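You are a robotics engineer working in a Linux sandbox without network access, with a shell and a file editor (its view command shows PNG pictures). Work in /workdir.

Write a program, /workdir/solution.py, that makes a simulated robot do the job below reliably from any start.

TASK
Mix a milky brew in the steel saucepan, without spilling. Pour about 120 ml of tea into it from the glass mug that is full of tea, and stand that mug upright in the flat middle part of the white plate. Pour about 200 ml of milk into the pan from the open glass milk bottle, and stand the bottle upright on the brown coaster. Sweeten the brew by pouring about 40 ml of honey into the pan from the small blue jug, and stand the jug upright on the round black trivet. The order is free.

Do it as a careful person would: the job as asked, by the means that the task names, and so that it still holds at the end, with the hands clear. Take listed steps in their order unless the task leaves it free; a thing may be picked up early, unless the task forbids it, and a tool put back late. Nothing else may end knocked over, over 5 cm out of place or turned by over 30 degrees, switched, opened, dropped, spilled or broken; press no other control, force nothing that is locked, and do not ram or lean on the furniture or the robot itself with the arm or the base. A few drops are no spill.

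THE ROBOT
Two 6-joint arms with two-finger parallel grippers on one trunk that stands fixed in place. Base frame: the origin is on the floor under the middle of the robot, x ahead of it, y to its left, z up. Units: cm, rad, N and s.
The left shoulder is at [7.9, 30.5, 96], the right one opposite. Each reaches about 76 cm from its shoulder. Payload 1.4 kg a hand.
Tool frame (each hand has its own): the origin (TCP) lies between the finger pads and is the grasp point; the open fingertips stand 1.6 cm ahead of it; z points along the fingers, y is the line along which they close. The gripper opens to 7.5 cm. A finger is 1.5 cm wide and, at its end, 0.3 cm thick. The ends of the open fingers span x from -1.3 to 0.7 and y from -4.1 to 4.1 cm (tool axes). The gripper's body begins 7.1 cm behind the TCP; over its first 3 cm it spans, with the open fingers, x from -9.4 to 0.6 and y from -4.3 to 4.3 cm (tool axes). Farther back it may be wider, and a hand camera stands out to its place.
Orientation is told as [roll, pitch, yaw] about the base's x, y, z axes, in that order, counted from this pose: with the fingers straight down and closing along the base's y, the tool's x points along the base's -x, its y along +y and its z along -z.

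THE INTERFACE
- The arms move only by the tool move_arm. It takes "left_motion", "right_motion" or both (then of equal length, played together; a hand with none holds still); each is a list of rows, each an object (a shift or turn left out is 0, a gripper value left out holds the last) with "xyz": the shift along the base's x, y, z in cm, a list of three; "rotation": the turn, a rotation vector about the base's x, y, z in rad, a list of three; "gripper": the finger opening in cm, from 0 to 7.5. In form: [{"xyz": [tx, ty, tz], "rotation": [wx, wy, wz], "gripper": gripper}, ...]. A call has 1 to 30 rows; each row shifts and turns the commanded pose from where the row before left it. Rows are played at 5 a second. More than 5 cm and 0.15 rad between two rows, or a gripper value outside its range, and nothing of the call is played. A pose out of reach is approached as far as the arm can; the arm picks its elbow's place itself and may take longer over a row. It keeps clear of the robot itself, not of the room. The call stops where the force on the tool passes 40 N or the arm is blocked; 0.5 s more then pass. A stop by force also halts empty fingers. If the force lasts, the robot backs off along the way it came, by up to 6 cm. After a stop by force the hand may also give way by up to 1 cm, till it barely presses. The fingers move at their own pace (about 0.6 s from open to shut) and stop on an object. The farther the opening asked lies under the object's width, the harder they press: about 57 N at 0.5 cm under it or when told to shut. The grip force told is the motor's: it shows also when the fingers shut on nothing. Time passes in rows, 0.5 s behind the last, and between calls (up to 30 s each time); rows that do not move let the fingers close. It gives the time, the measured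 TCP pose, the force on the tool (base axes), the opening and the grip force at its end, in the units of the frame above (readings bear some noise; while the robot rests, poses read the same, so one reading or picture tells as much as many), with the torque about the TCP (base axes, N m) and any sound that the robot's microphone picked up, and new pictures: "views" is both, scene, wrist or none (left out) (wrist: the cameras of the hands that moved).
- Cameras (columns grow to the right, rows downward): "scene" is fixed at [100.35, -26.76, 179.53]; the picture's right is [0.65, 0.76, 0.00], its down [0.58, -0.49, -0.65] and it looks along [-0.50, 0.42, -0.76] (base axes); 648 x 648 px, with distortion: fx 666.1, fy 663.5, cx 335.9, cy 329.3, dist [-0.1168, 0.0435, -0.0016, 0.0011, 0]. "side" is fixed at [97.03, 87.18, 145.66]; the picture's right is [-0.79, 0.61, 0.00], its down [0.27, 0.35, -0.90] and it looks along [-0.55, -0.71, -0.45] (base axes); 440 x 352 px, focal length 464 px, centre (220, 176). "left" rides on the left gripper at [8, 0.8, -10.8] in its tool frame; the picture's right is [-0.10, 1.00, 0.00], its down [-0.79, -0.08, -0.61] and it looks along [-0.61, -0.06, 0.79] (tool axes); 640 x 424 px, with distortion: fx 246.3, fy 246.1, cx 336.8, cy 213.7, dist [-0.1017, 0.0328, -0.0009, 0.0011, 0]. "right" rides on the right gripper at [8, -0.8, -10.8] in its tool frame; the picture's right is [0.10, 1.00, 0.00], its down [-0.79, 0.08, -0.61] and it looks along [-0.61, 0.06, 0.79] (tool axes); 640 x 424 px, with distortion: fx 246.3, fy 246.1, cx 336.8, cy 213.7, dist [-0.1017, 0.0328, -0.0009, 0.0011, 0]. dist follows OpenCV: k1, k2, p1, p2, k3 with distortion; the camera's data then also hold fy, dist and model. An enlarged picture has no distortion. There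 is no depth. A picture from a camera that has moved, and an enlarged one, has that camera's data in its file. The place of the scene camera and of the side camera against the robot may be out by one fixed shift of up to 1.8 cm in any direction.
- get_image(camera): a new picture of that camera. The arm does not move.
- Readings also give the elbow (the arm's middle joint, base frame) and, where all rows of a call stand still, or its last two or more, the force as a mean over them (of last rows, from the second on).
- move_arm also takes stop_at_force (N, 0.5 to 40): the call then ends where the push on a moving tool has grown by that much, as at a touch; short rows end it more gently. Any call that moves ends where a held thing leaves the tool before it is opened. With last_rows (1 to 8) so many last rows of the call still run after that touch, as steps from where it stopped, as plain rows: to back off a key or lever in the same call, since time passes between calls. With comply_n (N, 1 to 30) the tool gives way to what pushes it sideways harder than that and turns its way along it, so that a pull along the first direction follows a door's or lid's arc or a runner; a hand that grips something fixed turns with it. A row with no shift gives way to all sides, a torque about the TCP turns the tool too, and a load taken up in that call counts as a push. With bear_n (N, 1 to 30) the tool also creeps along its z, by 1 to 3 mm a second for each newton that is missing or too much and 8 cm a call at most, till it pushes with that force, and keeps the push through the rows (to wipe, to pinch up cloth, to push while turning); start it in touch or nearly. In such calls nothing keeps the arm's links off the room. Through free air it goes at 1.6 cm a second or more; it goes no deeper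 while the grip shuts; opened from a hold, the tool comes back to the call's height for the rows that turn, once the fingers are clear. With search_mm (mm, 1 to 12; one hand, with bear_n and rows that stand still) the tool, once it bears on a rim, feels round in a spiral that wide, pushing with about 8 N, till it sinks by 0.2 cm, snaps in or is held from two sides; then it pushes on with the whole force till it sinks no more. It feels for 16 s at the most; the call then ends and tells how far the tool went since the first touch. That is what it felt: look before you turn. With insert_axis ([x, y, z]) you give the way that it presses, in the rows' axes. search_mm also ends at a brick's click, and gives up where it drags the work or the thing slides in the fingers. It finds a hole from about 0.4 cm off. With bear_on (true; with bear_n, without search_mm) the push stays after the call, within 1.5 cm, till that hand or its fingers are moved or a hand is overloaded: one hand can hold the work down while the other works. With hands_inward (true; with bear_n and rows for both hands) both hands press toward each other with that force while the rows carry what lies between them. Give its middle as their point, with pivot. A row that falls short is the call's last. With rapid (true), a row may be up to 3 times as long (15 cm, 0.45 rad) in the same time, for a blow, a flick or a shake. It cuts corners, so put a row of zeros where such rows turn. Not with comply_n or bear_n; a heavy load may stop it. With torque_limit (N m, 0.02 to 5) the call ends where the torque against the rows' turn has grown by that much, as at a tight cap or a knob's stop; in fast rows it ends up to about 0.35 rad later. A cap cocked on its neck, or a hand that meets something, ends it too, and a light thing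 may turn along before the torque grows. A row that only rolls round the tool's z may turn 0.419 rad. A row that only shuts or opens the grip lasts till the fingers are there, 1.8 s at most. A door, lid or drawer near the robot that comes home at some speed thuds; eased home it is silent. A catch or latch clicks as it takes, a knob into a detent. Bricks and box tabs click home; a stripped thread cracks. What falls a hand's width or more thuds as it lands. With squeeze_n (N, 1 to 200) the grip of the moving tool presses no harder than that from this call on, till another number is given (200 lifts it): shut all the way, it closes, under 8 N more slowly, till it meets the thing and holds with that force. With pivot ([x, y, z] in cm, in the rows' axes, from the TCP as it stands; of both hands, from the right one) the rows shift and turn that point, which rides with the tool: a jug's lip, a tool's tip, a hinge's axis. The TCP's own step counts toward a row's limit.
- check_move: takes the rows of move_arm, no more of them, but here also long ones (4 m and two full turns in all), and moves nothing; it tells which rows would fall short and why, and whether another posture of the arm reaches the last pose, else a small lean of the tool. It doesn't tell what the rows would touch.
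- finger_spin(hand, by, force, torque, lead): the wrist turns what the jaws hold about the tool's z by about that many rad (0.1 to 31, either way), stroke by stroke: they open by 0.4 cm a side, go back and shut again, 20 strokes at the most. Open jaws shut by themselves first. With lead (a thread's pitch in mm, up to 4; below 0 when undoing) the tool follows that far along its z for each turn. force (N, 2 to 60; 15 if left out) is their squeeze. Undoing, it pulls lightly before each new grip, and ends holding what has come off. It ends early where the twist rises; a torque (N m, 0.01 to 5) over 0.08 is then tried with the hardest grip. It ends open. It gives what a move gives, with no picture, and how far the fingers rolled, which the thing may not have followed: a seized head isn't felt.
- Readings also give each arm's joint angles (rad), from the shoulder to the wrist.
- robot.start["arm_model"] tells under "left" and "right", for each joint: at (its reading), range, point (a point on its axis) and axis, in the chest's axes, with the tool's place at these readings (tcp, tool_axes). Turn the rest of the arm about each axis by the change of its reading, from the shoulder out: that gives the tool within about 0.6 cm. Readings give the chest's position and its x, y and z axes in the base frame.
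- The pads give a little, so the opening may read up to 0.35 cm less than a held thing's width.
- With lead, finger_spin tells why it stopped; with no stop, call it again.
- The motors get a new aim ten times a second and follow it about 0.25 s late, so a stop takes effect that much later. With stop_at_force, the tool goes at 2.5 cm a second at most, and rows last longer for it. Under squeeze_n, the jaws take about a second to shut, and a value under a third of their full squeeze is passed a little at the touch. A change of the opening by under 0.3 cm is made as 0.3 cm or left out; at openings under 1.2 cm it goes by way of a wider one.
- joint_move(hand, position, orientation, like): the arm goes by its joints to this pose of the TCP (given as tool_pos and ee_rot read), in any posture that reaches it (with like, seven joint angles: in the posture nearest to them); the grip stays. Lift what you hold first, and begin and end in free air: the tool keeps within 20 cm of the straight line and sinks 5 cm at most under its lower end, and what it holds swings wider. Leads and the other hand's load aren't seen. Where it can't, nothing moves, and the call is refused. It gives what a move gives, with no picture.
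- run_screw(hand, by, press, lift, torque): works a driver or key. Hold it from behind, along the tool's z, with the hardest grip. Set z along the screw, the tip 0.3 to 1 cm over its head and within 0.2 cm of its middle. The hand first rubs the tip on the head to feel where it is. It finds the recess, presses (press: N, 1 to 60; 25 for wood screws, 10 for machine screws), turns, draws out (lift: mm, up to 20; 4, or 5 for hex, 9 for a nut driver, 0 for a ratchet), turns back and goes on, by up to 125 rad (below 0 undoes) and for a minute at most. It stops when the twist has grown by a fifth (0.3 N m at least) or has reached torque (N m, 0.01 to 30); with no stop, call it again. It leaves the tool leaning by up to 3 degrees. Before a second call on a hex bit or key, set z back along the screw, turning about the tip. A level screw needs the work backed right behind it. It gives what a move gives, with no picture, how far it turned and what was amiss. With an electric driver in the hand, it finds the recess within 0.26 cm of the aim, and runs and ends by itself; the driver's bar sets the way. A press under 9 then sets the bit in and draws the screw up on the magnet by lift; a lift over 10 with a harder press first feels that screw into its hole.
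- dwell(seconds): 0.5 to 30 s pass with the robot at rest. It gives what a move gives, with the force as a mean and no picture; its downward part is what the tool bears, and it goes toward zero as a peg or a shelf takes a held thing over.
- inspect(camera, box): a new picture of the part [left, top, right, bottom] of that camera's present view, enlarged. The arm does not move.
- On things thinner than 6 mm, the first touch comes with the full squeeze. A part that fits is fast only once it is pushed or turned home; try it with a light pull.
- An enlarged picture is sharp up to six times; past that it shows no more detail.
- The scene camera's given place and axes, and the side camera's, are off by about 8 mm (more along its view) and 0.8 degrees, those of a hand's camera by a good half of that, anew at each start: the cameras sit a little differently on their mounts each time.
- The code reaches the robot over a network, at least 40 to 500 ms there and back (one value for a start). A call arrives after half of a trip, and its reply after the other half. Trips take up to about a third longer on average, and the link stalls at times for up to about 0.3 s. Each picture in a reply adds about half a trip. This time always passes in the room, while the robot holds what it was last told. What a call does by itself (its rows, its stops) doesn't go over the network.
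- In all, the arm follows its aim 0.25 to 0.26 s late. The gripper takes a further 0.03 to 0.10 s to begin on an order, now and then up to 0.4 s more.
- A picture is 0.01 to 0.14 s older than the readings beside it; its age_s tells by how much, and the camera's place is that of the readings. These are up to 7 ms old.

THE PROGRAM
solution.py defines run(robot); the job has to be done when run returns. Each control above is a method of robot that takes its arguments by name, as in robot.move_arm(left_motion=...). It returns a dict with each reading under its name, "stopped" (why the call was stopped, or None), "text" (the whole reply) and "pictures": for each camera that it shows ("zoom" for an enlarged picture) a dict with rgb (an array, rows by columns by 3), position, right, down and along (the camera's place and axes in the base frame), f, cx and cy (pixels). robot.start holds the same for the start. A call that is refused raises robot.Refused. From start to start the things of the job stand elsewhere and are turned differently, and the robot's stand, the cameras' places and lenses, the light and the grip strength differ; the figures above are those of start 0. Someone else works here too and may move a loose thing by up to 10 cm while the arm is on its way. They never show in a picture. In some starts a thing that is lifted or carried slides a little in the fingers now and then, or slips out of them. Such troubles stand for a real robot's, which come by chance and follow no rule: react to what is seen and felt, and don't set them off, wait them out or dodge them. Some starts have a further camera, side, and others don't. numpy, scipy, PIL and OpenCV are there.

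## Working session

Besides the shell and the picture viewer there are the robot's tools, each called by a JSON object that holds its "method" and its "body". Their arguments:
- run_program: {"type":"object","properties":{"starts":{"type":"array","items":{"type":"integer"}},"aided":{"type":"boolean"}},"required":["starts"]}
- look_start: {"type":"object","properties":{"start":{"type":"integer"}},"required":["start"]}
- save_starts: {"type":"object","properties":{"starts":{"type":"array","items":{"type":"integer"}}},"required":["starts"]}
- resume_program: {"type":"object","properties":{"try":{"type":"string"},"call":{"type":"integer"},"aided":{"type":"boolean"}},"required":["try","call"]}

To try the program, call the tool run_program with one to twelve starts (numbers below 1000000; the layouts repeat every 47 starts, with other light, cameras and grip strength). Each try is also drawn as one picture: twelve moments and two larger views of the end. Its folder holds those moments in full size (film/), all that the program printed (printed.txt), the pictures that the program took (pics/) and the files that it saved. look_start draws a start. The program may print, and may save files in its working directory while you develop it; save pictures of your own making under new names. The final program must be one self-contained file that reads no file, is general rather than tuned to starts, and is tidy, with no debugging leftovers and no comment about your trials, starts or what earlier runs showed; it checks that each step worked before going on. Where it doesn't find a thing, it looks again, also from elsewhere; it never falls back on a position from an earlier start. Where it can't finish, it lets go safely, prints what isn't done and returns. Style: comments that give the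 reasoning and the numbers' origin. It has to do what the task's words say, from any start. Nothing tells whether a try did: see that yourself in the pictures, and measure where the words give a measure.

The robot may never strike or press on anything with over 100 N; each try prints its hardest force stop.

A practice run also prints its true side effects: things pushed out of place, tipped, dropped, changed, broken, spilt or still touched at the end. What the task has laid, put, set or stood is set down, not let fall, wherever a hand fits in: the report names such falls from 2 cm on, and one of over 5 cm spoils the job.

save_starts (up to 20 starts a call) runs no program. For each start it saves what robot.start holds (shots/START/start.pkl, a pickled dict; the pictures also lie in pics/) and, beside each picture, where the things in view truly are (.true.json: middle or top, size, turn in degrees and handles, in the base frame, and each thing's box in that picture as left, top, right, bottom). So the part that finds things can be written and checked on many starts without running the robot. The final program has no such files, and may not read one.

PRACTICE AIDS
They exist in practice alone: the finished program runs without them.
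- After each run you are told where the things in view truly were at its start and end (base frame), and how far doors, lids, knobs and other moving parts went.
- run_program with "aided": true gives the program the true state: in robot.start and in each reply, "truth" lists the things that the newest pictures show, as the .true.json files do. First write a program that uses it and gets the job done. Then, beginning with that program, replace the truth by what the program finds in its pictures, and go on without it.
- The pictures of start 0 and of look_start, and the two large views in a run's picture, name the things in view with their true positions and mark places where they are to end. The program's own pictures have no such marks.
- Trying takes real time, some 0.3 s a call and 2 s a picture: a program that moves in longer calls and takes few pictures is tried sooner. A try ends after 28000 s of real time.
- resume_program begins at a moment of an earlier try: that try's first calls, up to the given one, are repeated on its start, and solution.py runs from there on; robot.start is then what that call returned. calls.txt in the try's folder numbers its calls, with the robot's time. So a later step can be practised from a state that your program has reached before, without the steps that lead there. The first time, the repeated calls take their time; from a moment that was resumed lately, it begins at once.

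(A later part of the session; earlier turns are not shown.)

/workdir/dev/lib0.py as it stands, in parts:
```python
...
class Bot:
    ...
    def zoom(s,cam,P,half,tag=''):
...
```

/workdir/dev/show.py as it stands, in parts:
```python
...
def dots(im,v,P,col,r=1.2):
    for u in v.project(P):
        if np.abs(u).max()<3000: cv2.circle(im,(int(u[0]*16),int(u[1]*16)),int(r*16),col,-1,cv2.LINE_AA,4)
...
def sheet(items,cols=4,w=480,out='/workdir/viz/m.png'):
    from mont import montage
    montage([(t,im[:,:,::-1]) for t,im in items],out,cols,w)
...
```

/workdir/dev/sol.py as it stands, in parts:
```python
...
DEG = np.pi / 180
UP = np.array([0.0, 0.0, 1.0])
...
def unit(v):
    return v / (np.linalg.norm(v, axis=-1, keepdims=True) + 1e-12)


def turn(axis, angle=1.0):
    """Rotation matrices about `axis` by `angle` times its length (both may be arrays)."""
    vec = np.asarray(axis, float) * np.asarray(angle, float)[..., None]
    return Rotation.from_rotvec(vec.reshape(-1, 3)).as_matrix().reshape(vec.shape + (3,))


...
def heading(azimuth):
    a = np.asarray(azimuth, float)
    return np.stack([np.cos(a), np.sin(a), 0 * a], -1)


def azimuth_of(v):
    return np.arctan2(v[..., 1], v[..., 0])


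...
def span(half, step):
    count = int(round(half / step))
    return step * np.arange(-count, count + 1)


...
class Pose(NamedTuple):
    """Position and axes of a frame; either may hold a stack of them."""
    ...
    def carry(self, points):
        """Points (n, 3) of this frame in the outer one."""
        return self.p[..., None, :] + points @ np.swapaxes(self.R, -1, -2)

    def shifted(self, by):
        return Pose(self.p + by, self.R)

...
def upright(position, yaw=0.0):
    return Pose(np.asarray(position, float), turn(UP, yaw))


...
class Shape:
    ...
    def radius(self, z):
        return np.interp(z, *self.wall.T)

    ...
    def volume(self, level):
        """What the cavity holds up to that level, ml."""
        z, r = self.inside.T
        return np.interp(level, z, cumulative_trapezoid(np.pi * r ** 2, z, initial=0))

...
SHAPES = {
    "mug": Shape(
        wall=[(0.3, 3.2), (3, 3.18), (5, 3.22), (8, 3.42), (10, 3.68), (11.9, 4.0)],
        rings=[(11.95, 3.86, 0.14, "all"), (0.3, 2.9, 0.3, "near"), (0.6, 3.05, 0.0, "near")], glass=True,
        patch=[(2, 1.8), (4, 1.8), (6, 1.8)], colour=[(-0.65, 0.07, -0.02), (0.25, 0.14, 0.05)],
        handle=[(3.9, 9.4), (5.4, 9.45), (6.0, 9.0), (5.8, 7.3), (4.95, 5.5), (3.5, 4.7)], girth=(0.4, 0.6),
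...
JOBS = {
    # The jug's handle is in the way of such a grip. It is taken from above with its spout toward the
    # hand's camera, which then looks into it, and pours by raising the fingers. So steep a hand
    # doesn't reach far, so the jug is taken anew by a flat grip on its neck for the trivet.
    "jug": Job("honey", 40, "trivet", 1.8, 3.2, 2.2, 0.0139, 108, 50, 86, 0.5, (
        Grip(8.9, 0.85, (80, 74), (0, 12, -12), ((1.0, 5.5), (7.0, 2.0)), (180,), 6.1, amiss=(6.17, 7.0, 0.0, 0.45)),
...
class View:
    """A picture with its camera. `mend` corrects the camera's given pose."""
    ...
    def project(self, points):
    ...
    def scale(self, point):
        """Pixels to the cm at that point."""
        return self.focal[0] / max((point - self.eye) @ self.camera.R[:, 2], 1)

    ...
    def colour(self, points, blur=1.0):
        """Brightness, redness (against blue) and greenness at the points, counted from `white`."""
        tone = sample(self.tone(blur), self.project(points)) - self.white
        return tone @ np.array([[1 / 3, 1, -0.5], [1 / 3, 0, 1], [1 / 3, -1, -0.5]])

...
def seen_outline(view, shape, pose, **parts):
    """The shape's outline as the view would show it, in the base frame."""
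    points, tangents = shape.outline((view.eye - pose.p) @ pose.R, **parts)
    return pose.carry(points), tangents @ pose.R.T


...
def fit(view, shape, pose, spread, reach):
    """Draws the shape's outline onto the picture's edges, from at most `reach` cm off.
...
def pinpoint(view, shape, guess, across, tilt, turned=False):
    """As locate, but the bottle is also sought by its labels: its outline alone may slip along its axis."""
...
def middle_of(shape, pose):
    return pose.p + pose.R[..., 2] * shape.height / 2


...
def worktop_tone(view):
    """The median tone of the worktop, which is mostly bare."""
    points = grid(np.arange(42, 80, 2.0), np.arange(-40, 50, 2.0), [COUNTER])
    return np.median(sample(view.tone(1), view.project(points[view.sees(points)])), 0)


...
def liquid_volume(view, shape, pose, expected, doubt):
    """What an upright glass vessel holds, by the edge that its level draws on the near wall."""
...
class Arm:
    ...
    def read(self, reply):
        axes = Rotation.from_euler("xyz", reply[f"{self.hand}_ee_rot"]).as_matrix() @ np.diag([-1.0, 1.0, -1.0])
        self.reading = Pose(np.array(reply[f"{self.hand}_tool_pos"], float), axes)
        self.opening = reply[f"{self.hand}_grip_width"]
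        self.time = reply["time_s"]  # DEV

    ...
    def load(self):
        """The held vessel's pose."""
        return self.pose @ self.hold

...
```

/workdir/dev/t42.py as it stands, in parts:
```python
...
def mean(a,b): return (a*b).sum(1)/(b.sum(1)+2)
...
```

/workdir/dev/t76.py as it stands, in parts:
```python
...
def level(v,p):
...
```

View /workdir/runs/039_start410/film.png

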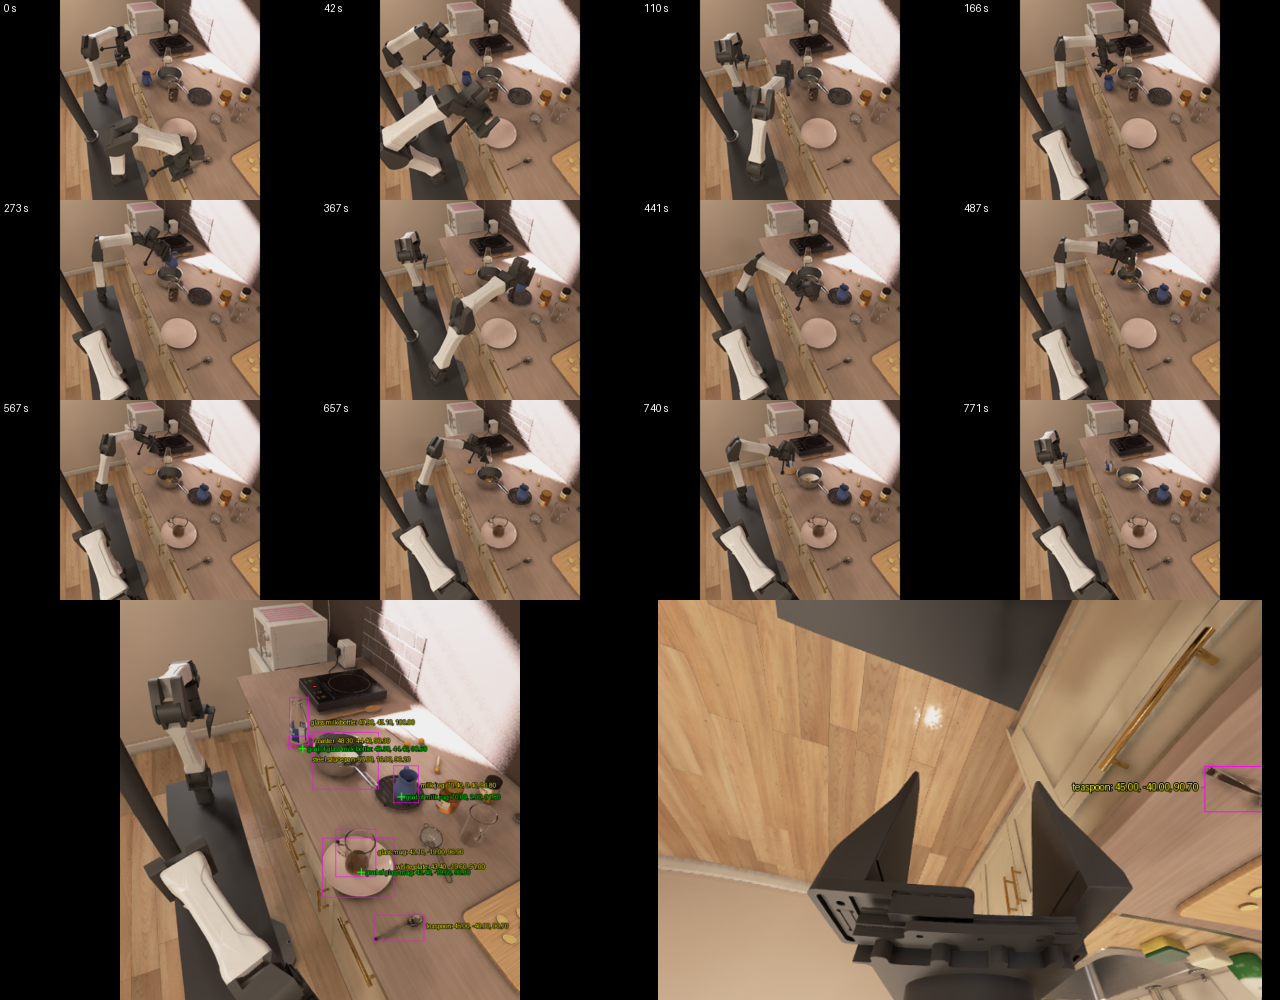

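```bash
cd /workdir/dev; cat ../src/[a-g]_*.py > sol.py; cat show.py | head -40; cat > t84.py <<'EOF'
from show import *
import json,sol
from t76 import level
sol.keep=lambda *a,**k:None
# start mug, bottle, jug ; end mug, bottle, jug  (x,y,yaw)
T={400:[(51.1,.9,-135),(55.7,38.5,114),(39.3,20.9,92),(45.3,-25.4,-98),(43.9,45.3,134),(71.7,-2.6,12)],
405:[(51.1,-4.1,-135),(40.7,30.7,42),(41.4,5.3,-110),(41.9,-30.7,169),(50,47.1,70),(71.7,-8.4,8)],
410:[(51.1,5.9,-135),(63.5,43.4,-170),(40.7,27.3,-85),(42.1,-19,144),(47.9,45.1,-92),(70.4,.4,60)],
415:[(46.1,-29.1,-135),(52.5,9.3,168),(36.4,-19.7,-110),(37.9,-54.4,163),(35.4,21.1,-167),(76,-24.7,-4)],
420:[(56.1,5.9,-135),(59.5,49.5,-53),(44.1,24.2,-71),(51,-15.7,161),(47,48.7,-41),(74.3,1,36)],
425:[(51.1,-4.1,-135),(65.6,30.7,99),(40.2,17.4,78),(49,-22.1,-95),(42.6,31.5,121),(71.9,-7.5,22)],
430:[(51.1,-4.1,-135),(50.8,46.6,129),(41.6,12.8,80),(46.6,-28.9,-101),(50.2,33.6,171),(71.4,-6.9,40)],
435:[(56.1,5.9,-135),(63,46.7,179),(43.2,19.7,-90),(53,-10.5,163),(52,49.4,120),(74.8,1.4,51)],
440:[(51.1,-24.1,-135),(65.7,10.3,15),(40.5,-8.2,-101),(47.8,-41.3,-170),(38.9,18.6,87),(71.9,-27.2,37)],
445:[(51.1,5.9,-135),(53.1,55.1,-5),(41.4,15.3,-110),(47.8,-10.7,161),(41.4,50.6,56),(70.3,.8,12)]}
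N=['mug','bottle','jug'];res={}
for s in map(int,sys.argv[1].split(',')):
    d=f'/workdir/runs/039_start{s}/pics/'
    def ld(f):
        j=json.load(open(f));j['rgb']=cv2.imread(f[:-5]+'.png')[...,::-1].copy();return j
    sc=ld(d+'000_scene.json');white=worktop_tone(View(sc))
    Z=[f for f in sorted(glob.glob(d+'*zoom.json')) if np.allclose(json.load(open(f))['position'],sc['position'],atol=.1)]
    for i,(x,y,w) in enumerate(T[s]):
        n=N[i%3];end=i//3;S=SHAPES[n];w*=DEG
        p=upright(np.array([x,y,90+end*JOBS[n].seat])-heading(w)*{'mug':1.2,'jug':1.85}.get(n,0),w)
        best=None
        for f in (Z[::-1] if end else Z):
            k=int(f.split('/')[-1][:3])
            if (k>75)!=bool(end): continue
            j=json.load(open(f));j['rgb']=np.zeros((648,648,3),np.uint8) if 0 else cv2.imread(f[:-5]+'.png')[...,::-1].copy()
            v=View(j);v.white=white
            c=v.project(middle_of(S,p)[None])[0]
            if np.abs(c/v.size-.5).max()>.2: continue
            q,sure=pinpoint(v,S,p,3.5,.015)
            if sure>.7 and (best is None or sure>best[0]+.05): best=(sure,v,q,k)
            if best and best[0]>.95: break
        if best: res[s,n,end]=(best[0],best[1].rgb,tuple(best[1].camera),best[1].focal,best[1].centre,white,tuple(best[2]),best[3])
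    print(s,[(k[1],k[2],v[-1],round(v[0],2)) for k,v in res.items() if k[0]==s],flush=True)
pickle.dump(res,open(f'/tmp/lv{sys.argv[2]}.pkl','wb'))
EOF
export OMP_NUM_THREADS=1 OPENBLAS_NUM_THREADS=1; (timeout 280 python3 t84.py 400,405,410,415,420 a & timeout 280 python3 t84.py 425,430,435,440,445 b; wait)
```

```text
from sol import *
import pickle,sys,glob
np.set_printoptions(precision=2,suppress=True,linewidth=200)
def last(s): return sorted(glob.glob(f'/workdir/runs/*_start{s}'))[-1] if str(s).isdigit() else sorted(glob.glob(f'/workdir/runs/{s}*'),key=len)[0]
def logs(s): return pickle.load(open(last(s)+'/log.pkl','rb'))
def view(d):
    c=Pose(*d['cam']);v=View(dict(rgb=cv2.imdecode(d['jpg'],1),position=c.p,right=c.R[:,0],down=c.R[:,1],along=c.R[:,2],f=d['focal'][0],fy=d['focal'][1],cx=d['centre'][0]+.5,cy=d['centre'][1]+.5,dist=d['dist']))
    v.white=d['white'];v.screens=d['screens'].astype(float);return v
def dots(im,v,P,col,r=1.2):
    for u in v.project(P):
        if np.abs(u).max()<3000: cv2.circle(im,(int(u[0]*16),int(u[1]*16)),int(r*16),col,-1,cv2.LINE_AA,4)
def drawn(v,items=(),marks=None):
    im=v.rgb[:,:,::-1].copy()
    for n,p in items:
        P,_=seen_outline(v,SHAPES[n],p);ok=v.sees(P);dots(im,v,P[ok],(0,255,0));dots(im,v,P[~ok],(0,0,255),.8)
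    if marks is not None: dots(im,v,np.array(marks),(255,255,0),1)
    return im[::-1,::-1].copy() if v.camera.R[2,1]>0.05 else im
def sheet(items,cols=4,w=480,out='/workdir/viz/m.png'):
    from mont import montage
    montage([(t,im[:,:,::-1]) for t,im in items],out,cols,w)
def pic(d,over=True): return drawn(view(d),[(d['name'],Pose(*d['pose']))] if over and d['pose'] is not None else [],d.get('marks') if over else None)
if __name__=='__main__':
    items=[]
    for s in sys.argv[1].split(','):
        L,V=logs(s);sel=sys.argv[2] if len(sys.argv)>2 else ''
        if sel=='?': print([(i,d['tag'],d['name']) for i,d in enumerate(V)]);continue
        idx=eval(sel) if sel[:1] in '[r' and sel[:2]!='re' and sel[:2]!='ri' and sel else [i for i,d in enumerate(V) if __import__('re').search(sel,f"{d['tag']} {d['name']}")]
        items+=[(f"{s}/{i} {V[i]['tag']}",pic(V[i],len(sys.argv)<6)) for i in idx if i<len(V)]
    if items: sheet(items[:40],*[int(a) for a in sys.argv[3:5]])
400 [('mug', 0, 21, np.float64(0.95)), ('bottle', 0, 10, np.float64(1.05)), ('jug', 0, 11, np.float64(0.87)), ('mug', 1, 365, np.float64(0.78)), ('bottle', 1, 460, np.float64(0.9)), ('jug', 1, 248, np.float64(0.8))]
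425 [('mug', 0, 9, np.float64(0.79)), ('bottle', 0, 12, np.float64(1.2)), ('jug', 0, 11, np.float64(0.92)), ('bottle', 1, 497, np.float64(0.94)), ('jug', 1, 270, np.float64(0.87))]
405 [('mug', 0, 16, np.float64(0.71)), ('bottle', 0, 13, np.float64(1.03)), ('jug', 0, 10, np.float64(0.94)), ('bottle', 1, 452, np.float64(1.04)), ('jug', 1, 253, np.float64(0.87))]
430 [('mug', 0, 15, np.float64(0.7)), ('bottle', 0, 12, np.float64(0.94)), ('jug', 0, 11, np.float64(0.94)), ('mug', 1, 362, np.float64(0.91)), ('bottle', 1, 452, np.float64(0.79)), ('jug', 1, 240, np.float64(0.8))]
435 [('mug', 0, 15, np.float64(0.82)), ('bottle', 0, 12, np.float64(1.23)), ('jug', 0, 11, np.float64(0.91)), ('mug', 1, 293, np.float64(0.9)), ('bottle', 1, 387, np.float64(0.87)), ('jug', 1, 208, np.float64(0.84))]
410 [('mug', 0, 22, np.float64(0.91)), ('bottle', 0, 10, np.float64(0.8)), ('jug', 0, 15, np.float64(0.93)), ('mug', 1, 357, np.float64(0.91)), ('bottle', 1, 466, np.float64(0.82)), ('jug', 1, 269, np.float64(0.93))]
440 [('mug', 0, 18, np.float64(0.86)), ('bottle', 0, 16, np.float64(0.98)), ('jug', 0, 10, np.float64(0.91)), ('mug', 1, 328, np.float64(0.94)), ('bottle', 1, 480, np.float64(0.9)), ('jug', 1, 247, np.float64(0.9))]
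415 [('bottle', 0, 12, np.float64(1.04)), ('jug', 0, 10, np.float64(0.92)), ('bottle', 1, 452, np.float64(0.83)), ('jug', 1, 267, np.float64(0.93))]
445 [('mug', 0, 18, np.float64(0.91)), ('bottle', 0, 12, np.float64(0.97)), ('jug', 0, 11, np.float64(0.88)), ('mug', 1, 346, np.float64(0.96)), ('bottle', 1, 447, np.float64(0.77)), ('jug', 1, 256, np.float64(0.85))]
420 [('mug', 0, 18, np.float64(0.84)), ('bottle', 0, 12, np.float64(1.09)), ('jug', 0, 11, np.float64(0.94)), ('mug', 1, 296, np.float64(0.86)), ('bottle', 1, 389, np.float64(0.97)), ('jug', 1, 213, np.float64(0.87))]
```

```bash
cd /workdir/dev; cat > t85.py <<'EOF'
from show import *
from t76 import level
res={**pickle.load(open('/tmp/lva.pkl','rb')),**pickle.load(open('/tmp/lvb.pkl','rb'))}
def mk(r):
    c=Pose(*r[2]);v=View(dict(rgb=r[1],position=c.p,right=c.R[:,0],down=c.R[:,1],along=c.R[:,2],f=r[3][0],fy=r[3][1],cx=r[4][0]+.5,cy=r[4][1]+.5));v.white=r[5];return v,Pose(*r[6])
n=sys.argv[1];S=SHAPES[n];items=[]
for s in range(400,446,5):
    out=[]
    for e in(0,1):
        if (s,n,e) not in res: out.append(None);continue
        v,p=mk(res[s,n,e]);im=(255*(v.rgb[:,:,::-1]/255.)**.7).astype(np.uint8).copy()
        if n=='jug':
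            r=level(v,p);vol=r and round(r[1])
            if r: dots(im,v,r[3][::3],(0,0,255),1.5)
            zc,rr=9,4.5
        else:
            vol=liquid_volume(v,S,p,JOBS[n].usual-e*JOBS[n].millilitres,60);vol=vol and round(vol)
            lv=np.arange(1.5,12,.02)
            if vol:
                z=np.interp(vol,S.volume(lv),lv);az=azimuth_of((v.eye-p.p)@p.R)+np.array([-75,-65,0,65,75])*DEG
                dots(im,v,p.carry(heading(az)*(S.radius(z)-.22)+z*UP),(0,0,255),2)
            zc,rr=6.5,7
        out.append(vol)
        c=v.project(p.carry(np.array([[0,0,zc]])))[0];r=int(rr*v.scale(p.p+[0,0,zc]))
        items.append((f"{s} {'end' if e else 'start'} {vol}",cv2.getRectSubPix(im,(2*r,2*r),tuple(map(float,c)))))
    print(n,s,out,out[0] and out[1] and out[0]-out[1])
sheet(items,6,300,f'/workdir/viz/lv_{n}.png')
EOF
for n in mug bottle jug; do python3 t85.py $n; done
```

```text
mug 400 [201, 86] 115
mug 405 [182, None] None
mug 410 [343, 81] 262
mug 415 [None, None] None
mug 420 [194, 70] 124
mug 425 [203, None] None
mug 430 [189, 77] 112
mug 435 [175, 86] 89
mug 440 [197, 90] 107
mug 445 [195, 85] 110
bottle 400 [102, 37] 65
bottle 405 [335, None] None
bottle 410 [None, 289] None
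bottle 415 [329, 263] 66
bottle 420 [335, 39] 296
bottle 425 [333, 30] 303
bottle 430 [331, 255] 76
bottle 435 [332, 252] 80
bottle 440 [325, 38] 287
bottle 445 [333, 33] 300
jug 400 [107, None] None
jug 405 [None, None] None
jug 410 [None, None] None
jug 415 [None, None] None
jug 420 [None, 70] None
jug 425 [None, None] None
jug 430 [97, 72] 25
jug 435 [106, 67] 39
jug 440 [104, 66] 38
jug 445 [108, 67] 41
```

View /workdir/viz/lv_mug.png

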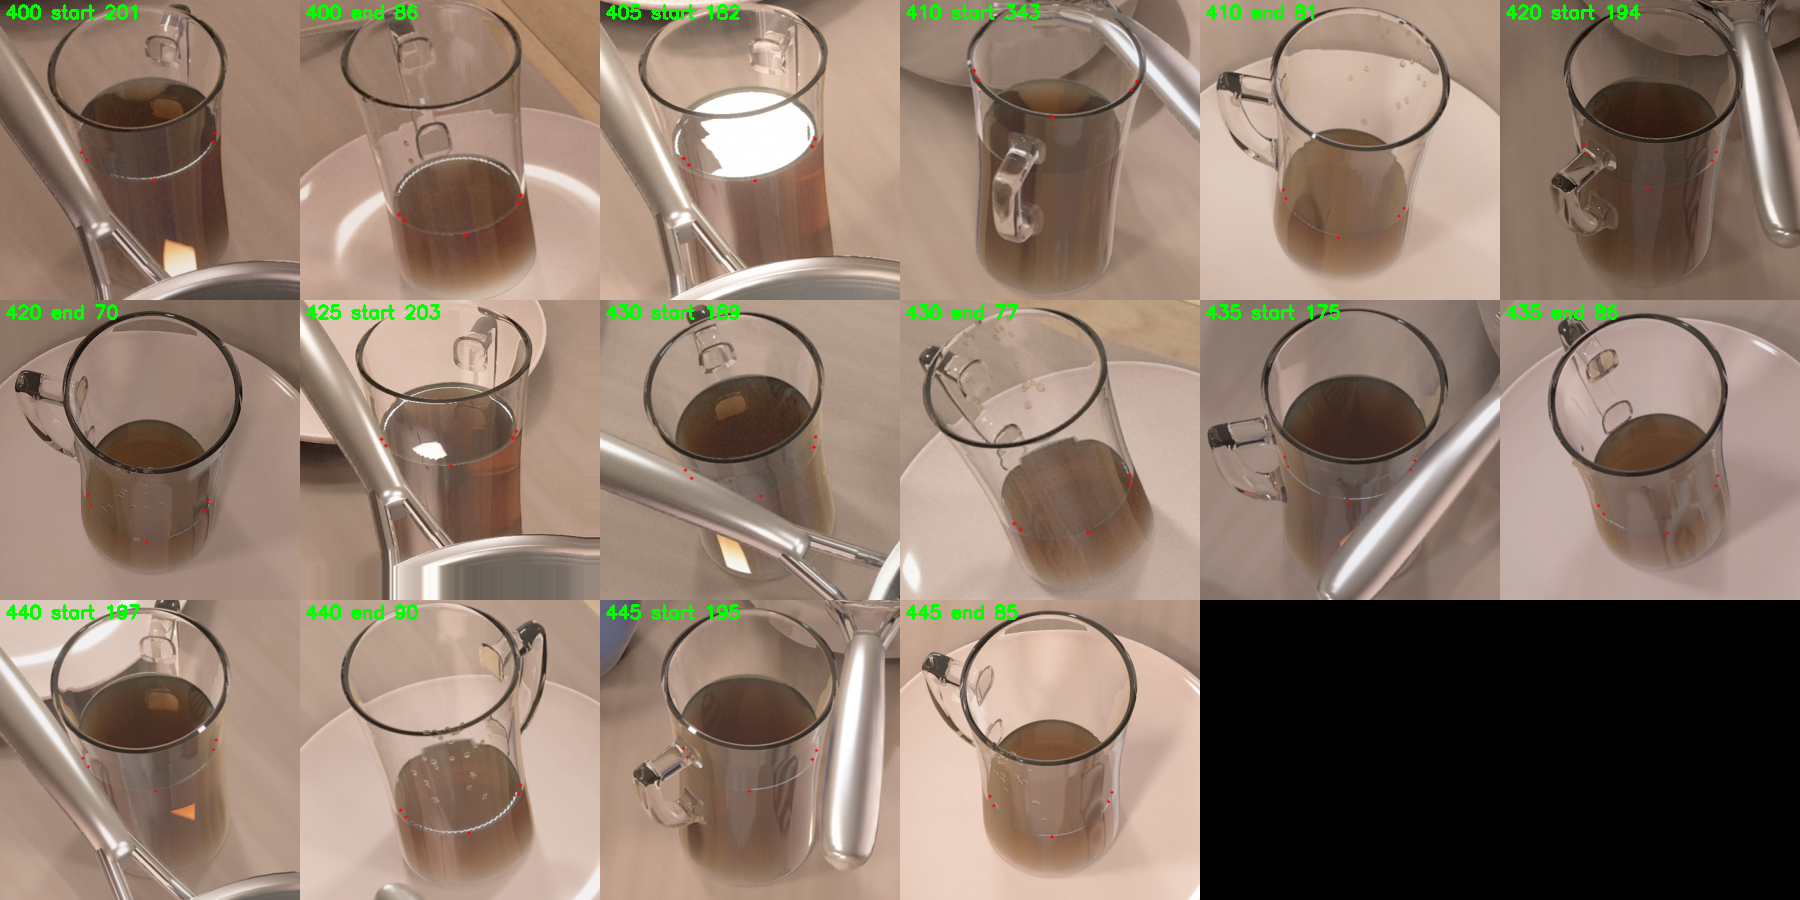

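View /workdir/viz/lv_bottle.png

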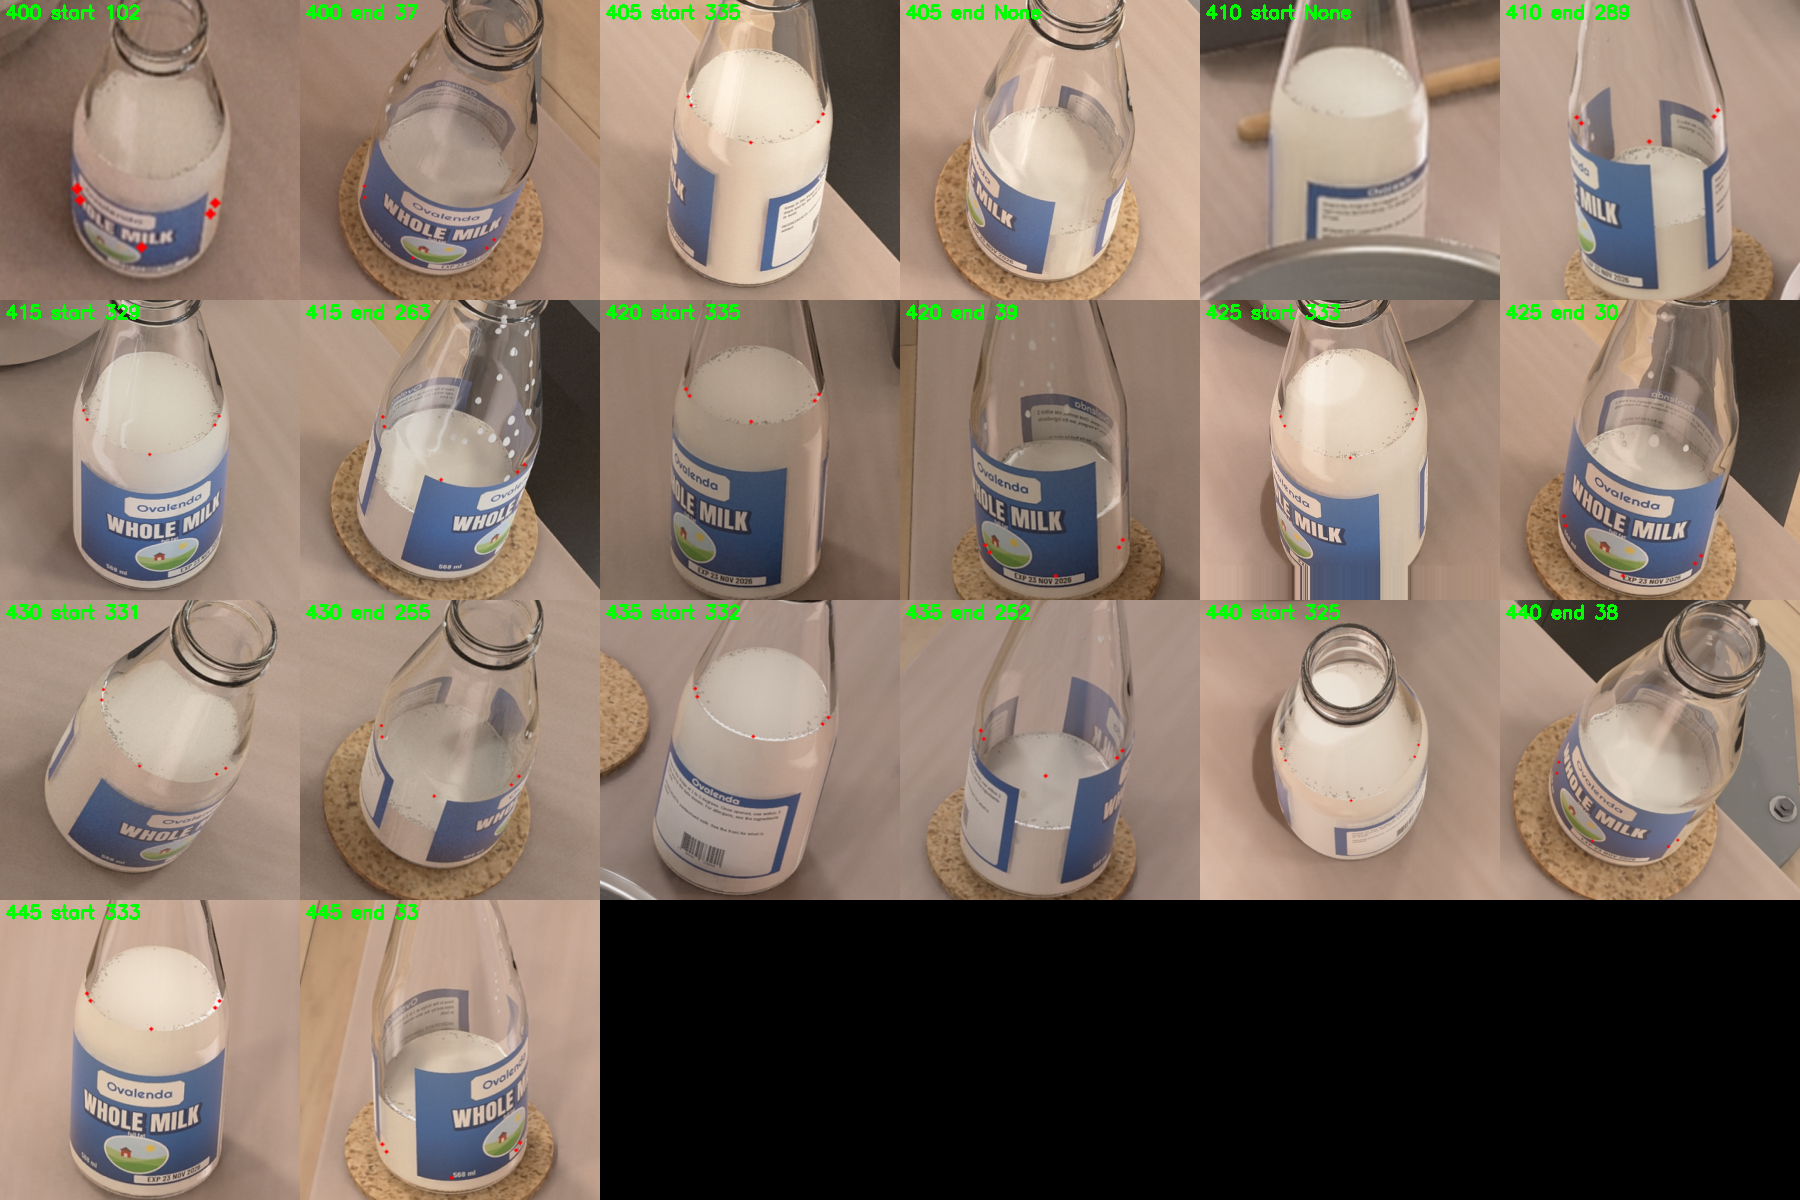

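View /workdir/viz/lv_jug.png

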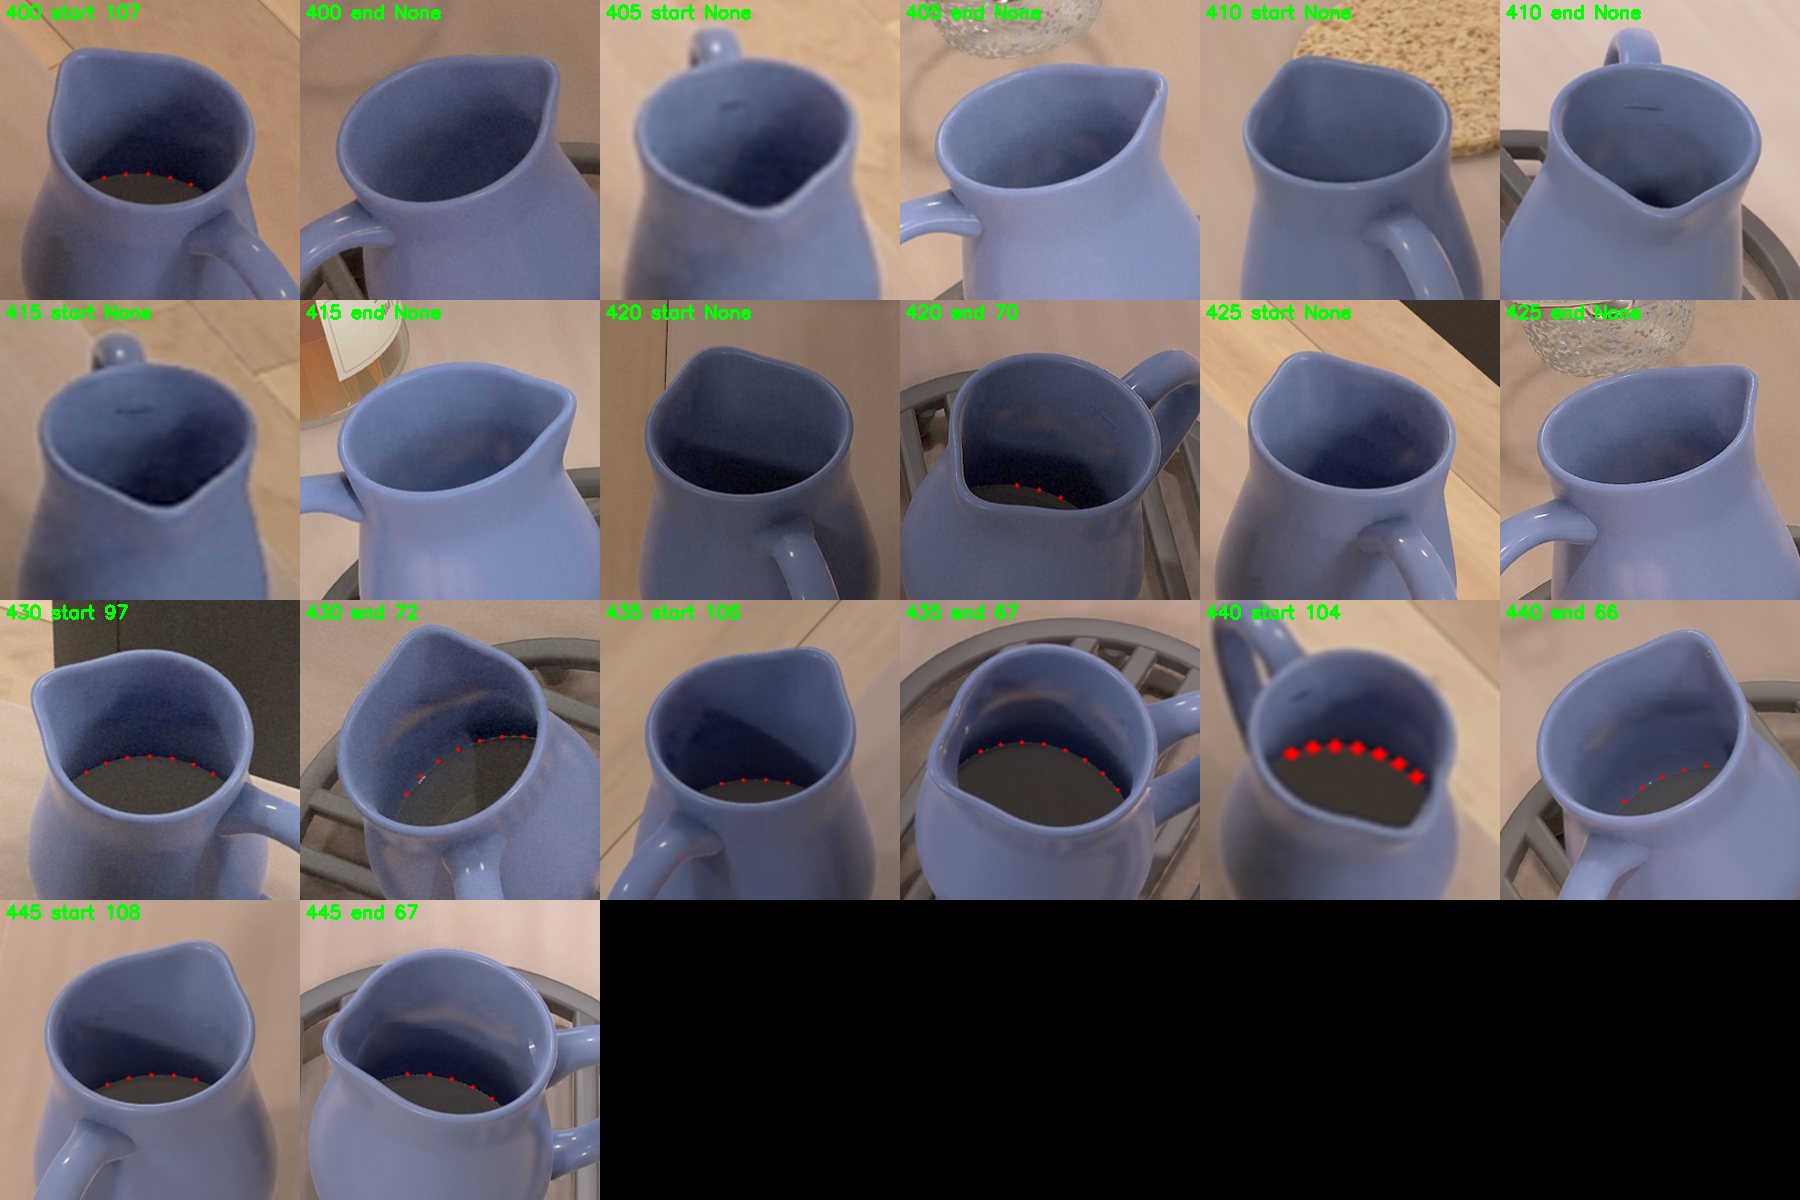

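```bash
cd /workdir/dev; cat > t86.py <<'EOF'
from show import *
res={**pickle.load(open('/tmp/lva.pkl','rb')),**pickle.load(open('/tmp/lvb.pkl','rb'))}
def mk(r):
    c=Pose(*r[2]);v=View(dict(rgb=r[1],position=c.p,right=c.R[:,0],down=c.R[:,1],along=c.R[:,2],f=r[3][0],fy=r[3][1],cx=r[4][0]+.5,cy=r[4][1]+.5));v.white=r[5];return v,Pose(*r[6])
if __name__=='__main__':
  items=[]
  for key in [(435,'mug',0),(435,'mug',1),(445,'mug',0),(430,'jug',0),(430,'jug',1),(445,'jug',0)]:
    v,p=mk(res[key]);S=SHAPES[key[1]]
    if key[1]=='jug': p,_=fit(v,S,p,[.3]*3+[.005,.005,.05],.25)
    im=(255*(v.rgb[:,:,::-1]/255.)**.7).astype(np.uint8).copy()
    dots(im,v,seen_outline(v,S,p)[0],(0,255,0),1.2)
    print(key,p.p,p.R[:2,2]/DEG,np.linalg.norm(p.p-v.eye))
    c=v.project(p.carry(np.array([[0,0,6.]])))[0];r=int(8*v.scale(p.p+[0,0,6]))
    items.append((str(key),cv2.getRectSubPix(im,(2*r,2*r),tuple(map(float,c)))))
  sheet(items,3,600)
EOF
python3 t86.py
```

```text
(435, 'mug', 0) [56.33  7.42 85.16] [0.32 0.93] 113.88818063248922
(435, 'mug', 1) [ 55.24 -12.36  89.9 ] [-0.6   0.86] 103.08645156064132
(445, 'mug', 0) [51.57  5.8  88.46] [-0.21  0.71] 141.77778567191828
(430, 'jug', 0) [40.65 13.29 88.42] [ 0.22 -0.15] 114.57019716571196
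(430, 'jug', 1) [69.72 -5.82 90.18] [-0.48 -1.06] 106.78688818835431
(445, 'jug', 0) [41.36 16.01 88.52] [-0.24  1.18] 148.5183542827534
```

View /workdir/viz/m.png

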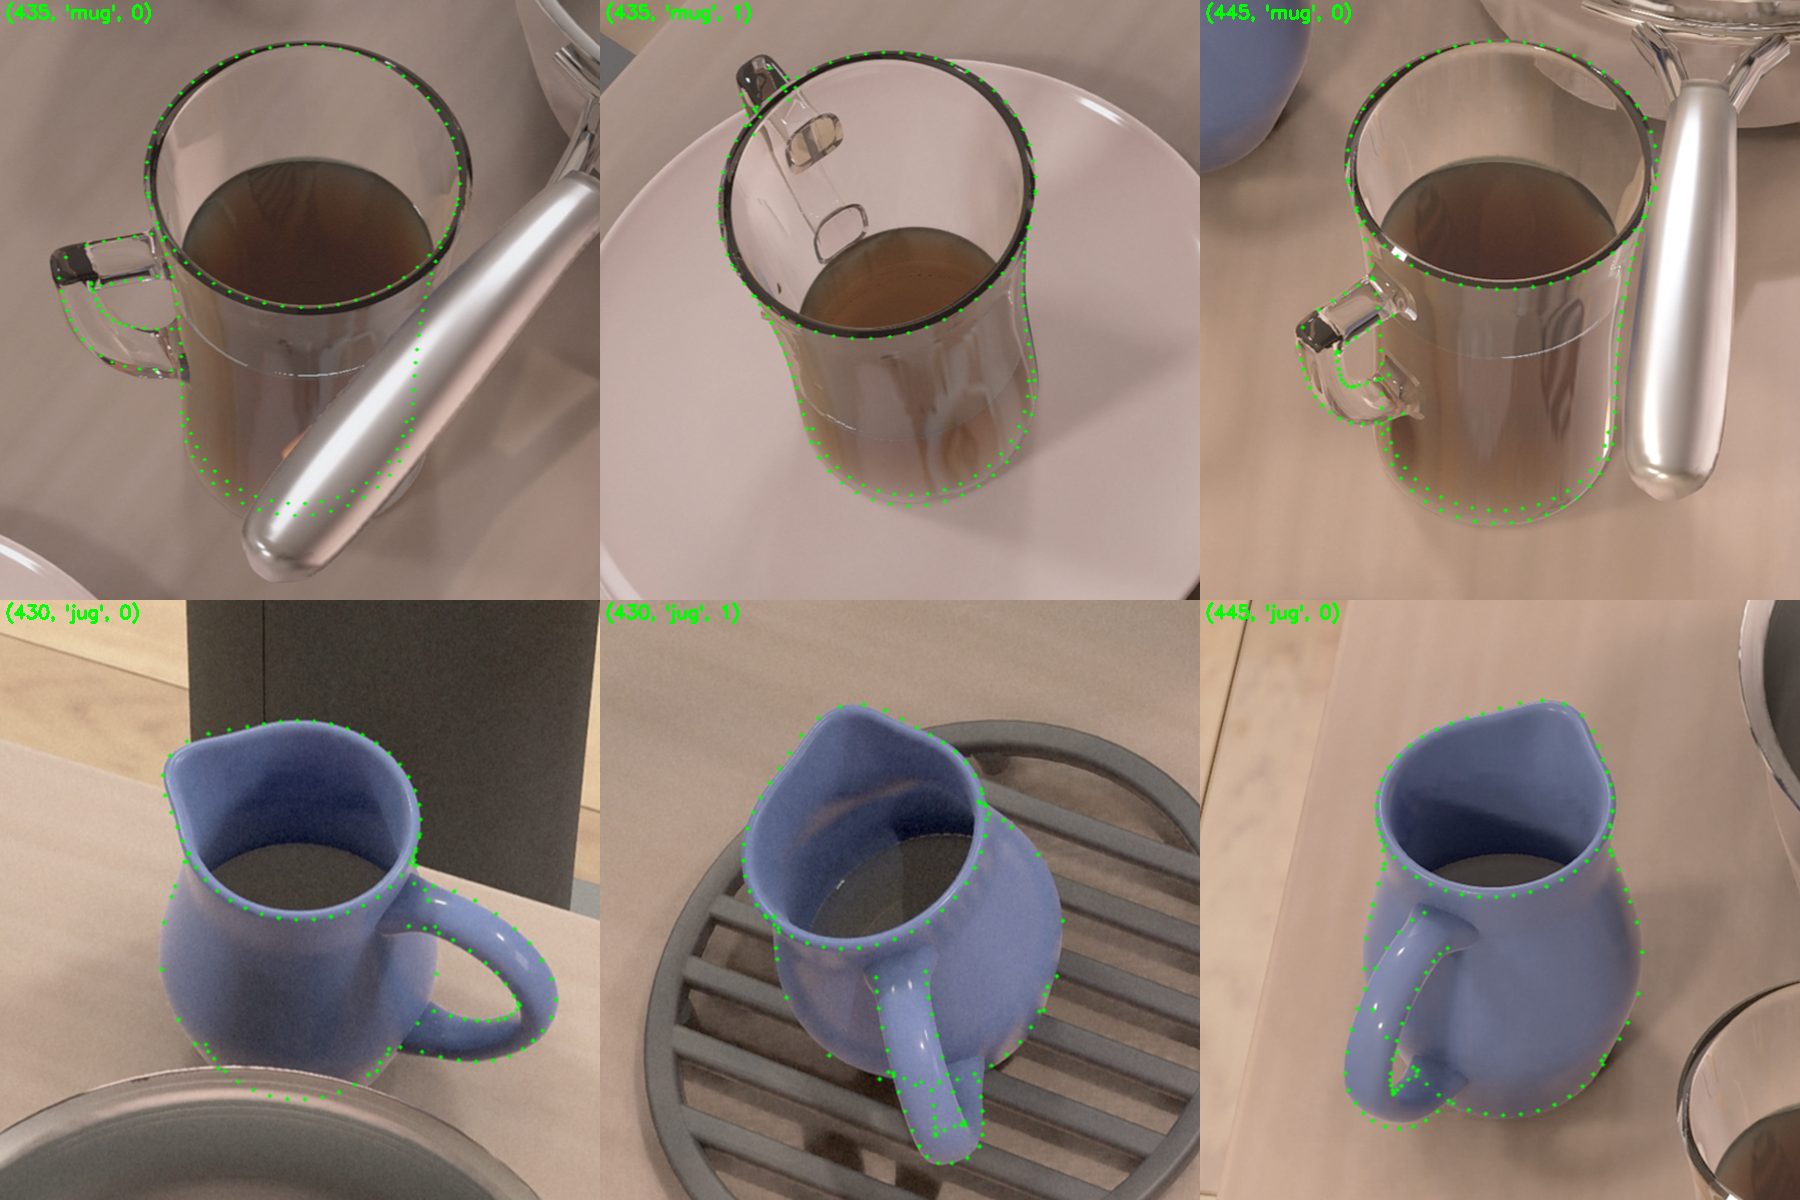

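```bash
cd /workdir/dev; cat > t87.py <<'EOF'
from t86 import *
src=open('t84.py').read();exec(src[src.index('T={400'):src.index('N=[')]);N=['mug','bottle','jug']
J=SHAPES['jug']
def jug_level(v,p):
    e=(v.eye-p.p)@p.R;zs=np.arange(1.0,6,.02);az=azimuth_of(e)+np.pi+span(50*DEG,4*DEG)
    r=np.interp(zs,*J.inside.T);P=heading(az)*r[:,None,None]+zs[:,None,None]*UP
    ok=np.ones(P.shape[:2],bool)
    for z,rr in((8,2.6),(10,2.7)):
        Q=P+(e-P)*((z-P[...,2:])/(e[2]-P[...,2:]));ok&=np.hypot(Q[...,0],Q[...,1])<rr-.12
    W=p.carry(P);st=(v.colour(W-.15*UP,1.5)-v.colour(W+.15*UP,1.5))[...,1]
    sc=(st*ok).sum(1)/(ok.sum(1)+4);b=sc.argmax()
    return (zs[b],W[b][ok[b]]) if sc[b]>.12 and ok[b].sum()>6 else None
def ring_level(v,S,p,lo,hi):
    "the far edge of the surface"
    e=(v.eye-p.p)@p.R;zs=np.arange(lo,hi,.02);az=azimuth_of(e)+np.pi+span(45*DEG,3*DEG)
    W=p.carry(heading(az)*(S.radius(zs)-.22)[:,None,None]+zs[:,None,None]*UP)
    st=v.colour(W-.12*UP,1.)-v.colour(W+.12*UP,1.)
    sc=np.tanh((st[...,0] if S.labels else -st[...,0])/.15).mean(1);b=sc.argmax()
    return zs[b],W[b]
items={n:[] for n in N};OUT={}
for s in T:
    truth={};seen={}
    for i,(x,y,w) in enumerate(T[s]):
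        n=N[i%3];e=i//3;w*=DEG
        if (s,n,e) in res:
            truth[n,e]=upright(np.array([x,y,90+e*JOBS[n].seat])-heading(w)*{'mug':1.2,'jug':1.85}.get(n,0),w);seen[n,e]=mk(res[s,n,e])
    eye=next(iter(seen.values()))[0].eye
    B=unit(np.array([middle_of(SHAPES[k[0]],seen[k][1])-eye for k in seen]));P=np.array([middle_of(SHAPES[k[0]],truth[k])-eye for k in seen])
    x=least_squares(lambda x:np.r_[((B@turn(x[:3]).T-unit(P-x[3:]))/.0015).ravel(),x[:3]/.01,x[3:]/1.],np.zeros(6),loss='soft_l1',x_scale=[.01]*3+[1]*3).x
    for (n,e),(v,_) in seen.items():
        S=SHAPES[n];v.camera=Pose(v.eye+x[3:],turn(x[:3])@v.camera.R);v.eye=v.camera.p;p=truth[n,e]
        for reach in(.5,.25):
            p,_=fit(v,S,p,[.15]*3+[1e-4,1e-4,.03],reach)
            m=middle_of(S,p);p=p.shifted(v.eye+unit(m-v.eye)*np.linalg.norm(middle_of(S,truth[n,e])-v.eye)-m)
        r=jug_level(v,p) if n=='jug' else ring_level(v,S,p,*{('mug',0):(5.5,9.5),('mug',1):(2,6),('bottle',0):(7.5,11.5),('bottle',1):(2.2,6)}[n,e])
        OUT[s,n,e]=vol=r and round(float(S.volume(r[0])))
        im=(255*(v.rgb[:,:,::-1]/255.)**.7).astype(np.uint8).copy();dots(im,v,seen_outline(v,S,p)[0][::3],(0,255,0),1)
        if r:
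            dots(im,v,r[1][::4],(0,0,255),1.6)
            if n!='jug':
                az=azimuth_of((v.eye-p.p)@p.R)+span(75*DEG,25*DEG);dots(im,v,p.carry(heading(az)*(S.radius(r[0])-.22)+r[0]*UP),(255,0,255),1.6)
        zc,rr=(9,4.5) if n=='jug' else (6.5,7)
        c=v.project(p.carry(np.array([[0,0,zc]])))[0];r=int(rr*v.scale(p.p+[0,0,zc]))
        items[n].append((f"{s} {'end' if e else 'start'} {vol}",cv2.getRectSubPix(im,(2*r,2*r),tuple(map(float,c)))))
for n in N:
    print(n,[(s,OUT.get((s,n,0)),OUT.get((s,n,1)),OUT.get((s,n,0)) and OUT.get((s,n,1)) and OUT[s,n,0]-OUT[s,n,1]) for s in T])
    sheet(sorted(items[n],key=lambda i:(i[0][:3],i[0][4]=='e')),6,300,f'/workdir/viz/lv_{n}.png')
EOF
python3 t87.py
```

```text
mug [(400, 205, 78, 127), (405, 205, None, None), (410, 204, 92, 112), (415, None, None, None), (420, 202, 83, 119), (425, 210, None, None), (430, 204, 81, 123), (435, 205, 96, 109), (440, 203, 83, 120), (445, 205, 90, 115)]
bottle [(400, 308, 122, 186), (405, 305, 127, 178), (410, 319, 131, 188), (415, 316, 147, 169), (420, 325, 135, 190), (425, 306, 125, 181), (430, 291, 118, 173), (435, 319, 127, 192), (440, 300, 182, 118), (445, 325, 141, 184)]
jug [(400, 98, None, None), (405, None, None, None), (410, None, None, None), (415, None, None, None), (420, None, 67, None), (425, None, None, None), (430, 98, 66, 32), (435, 103, 62, 41), (440, 102, 61, 41), (445, 103, 62, 41)]
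```

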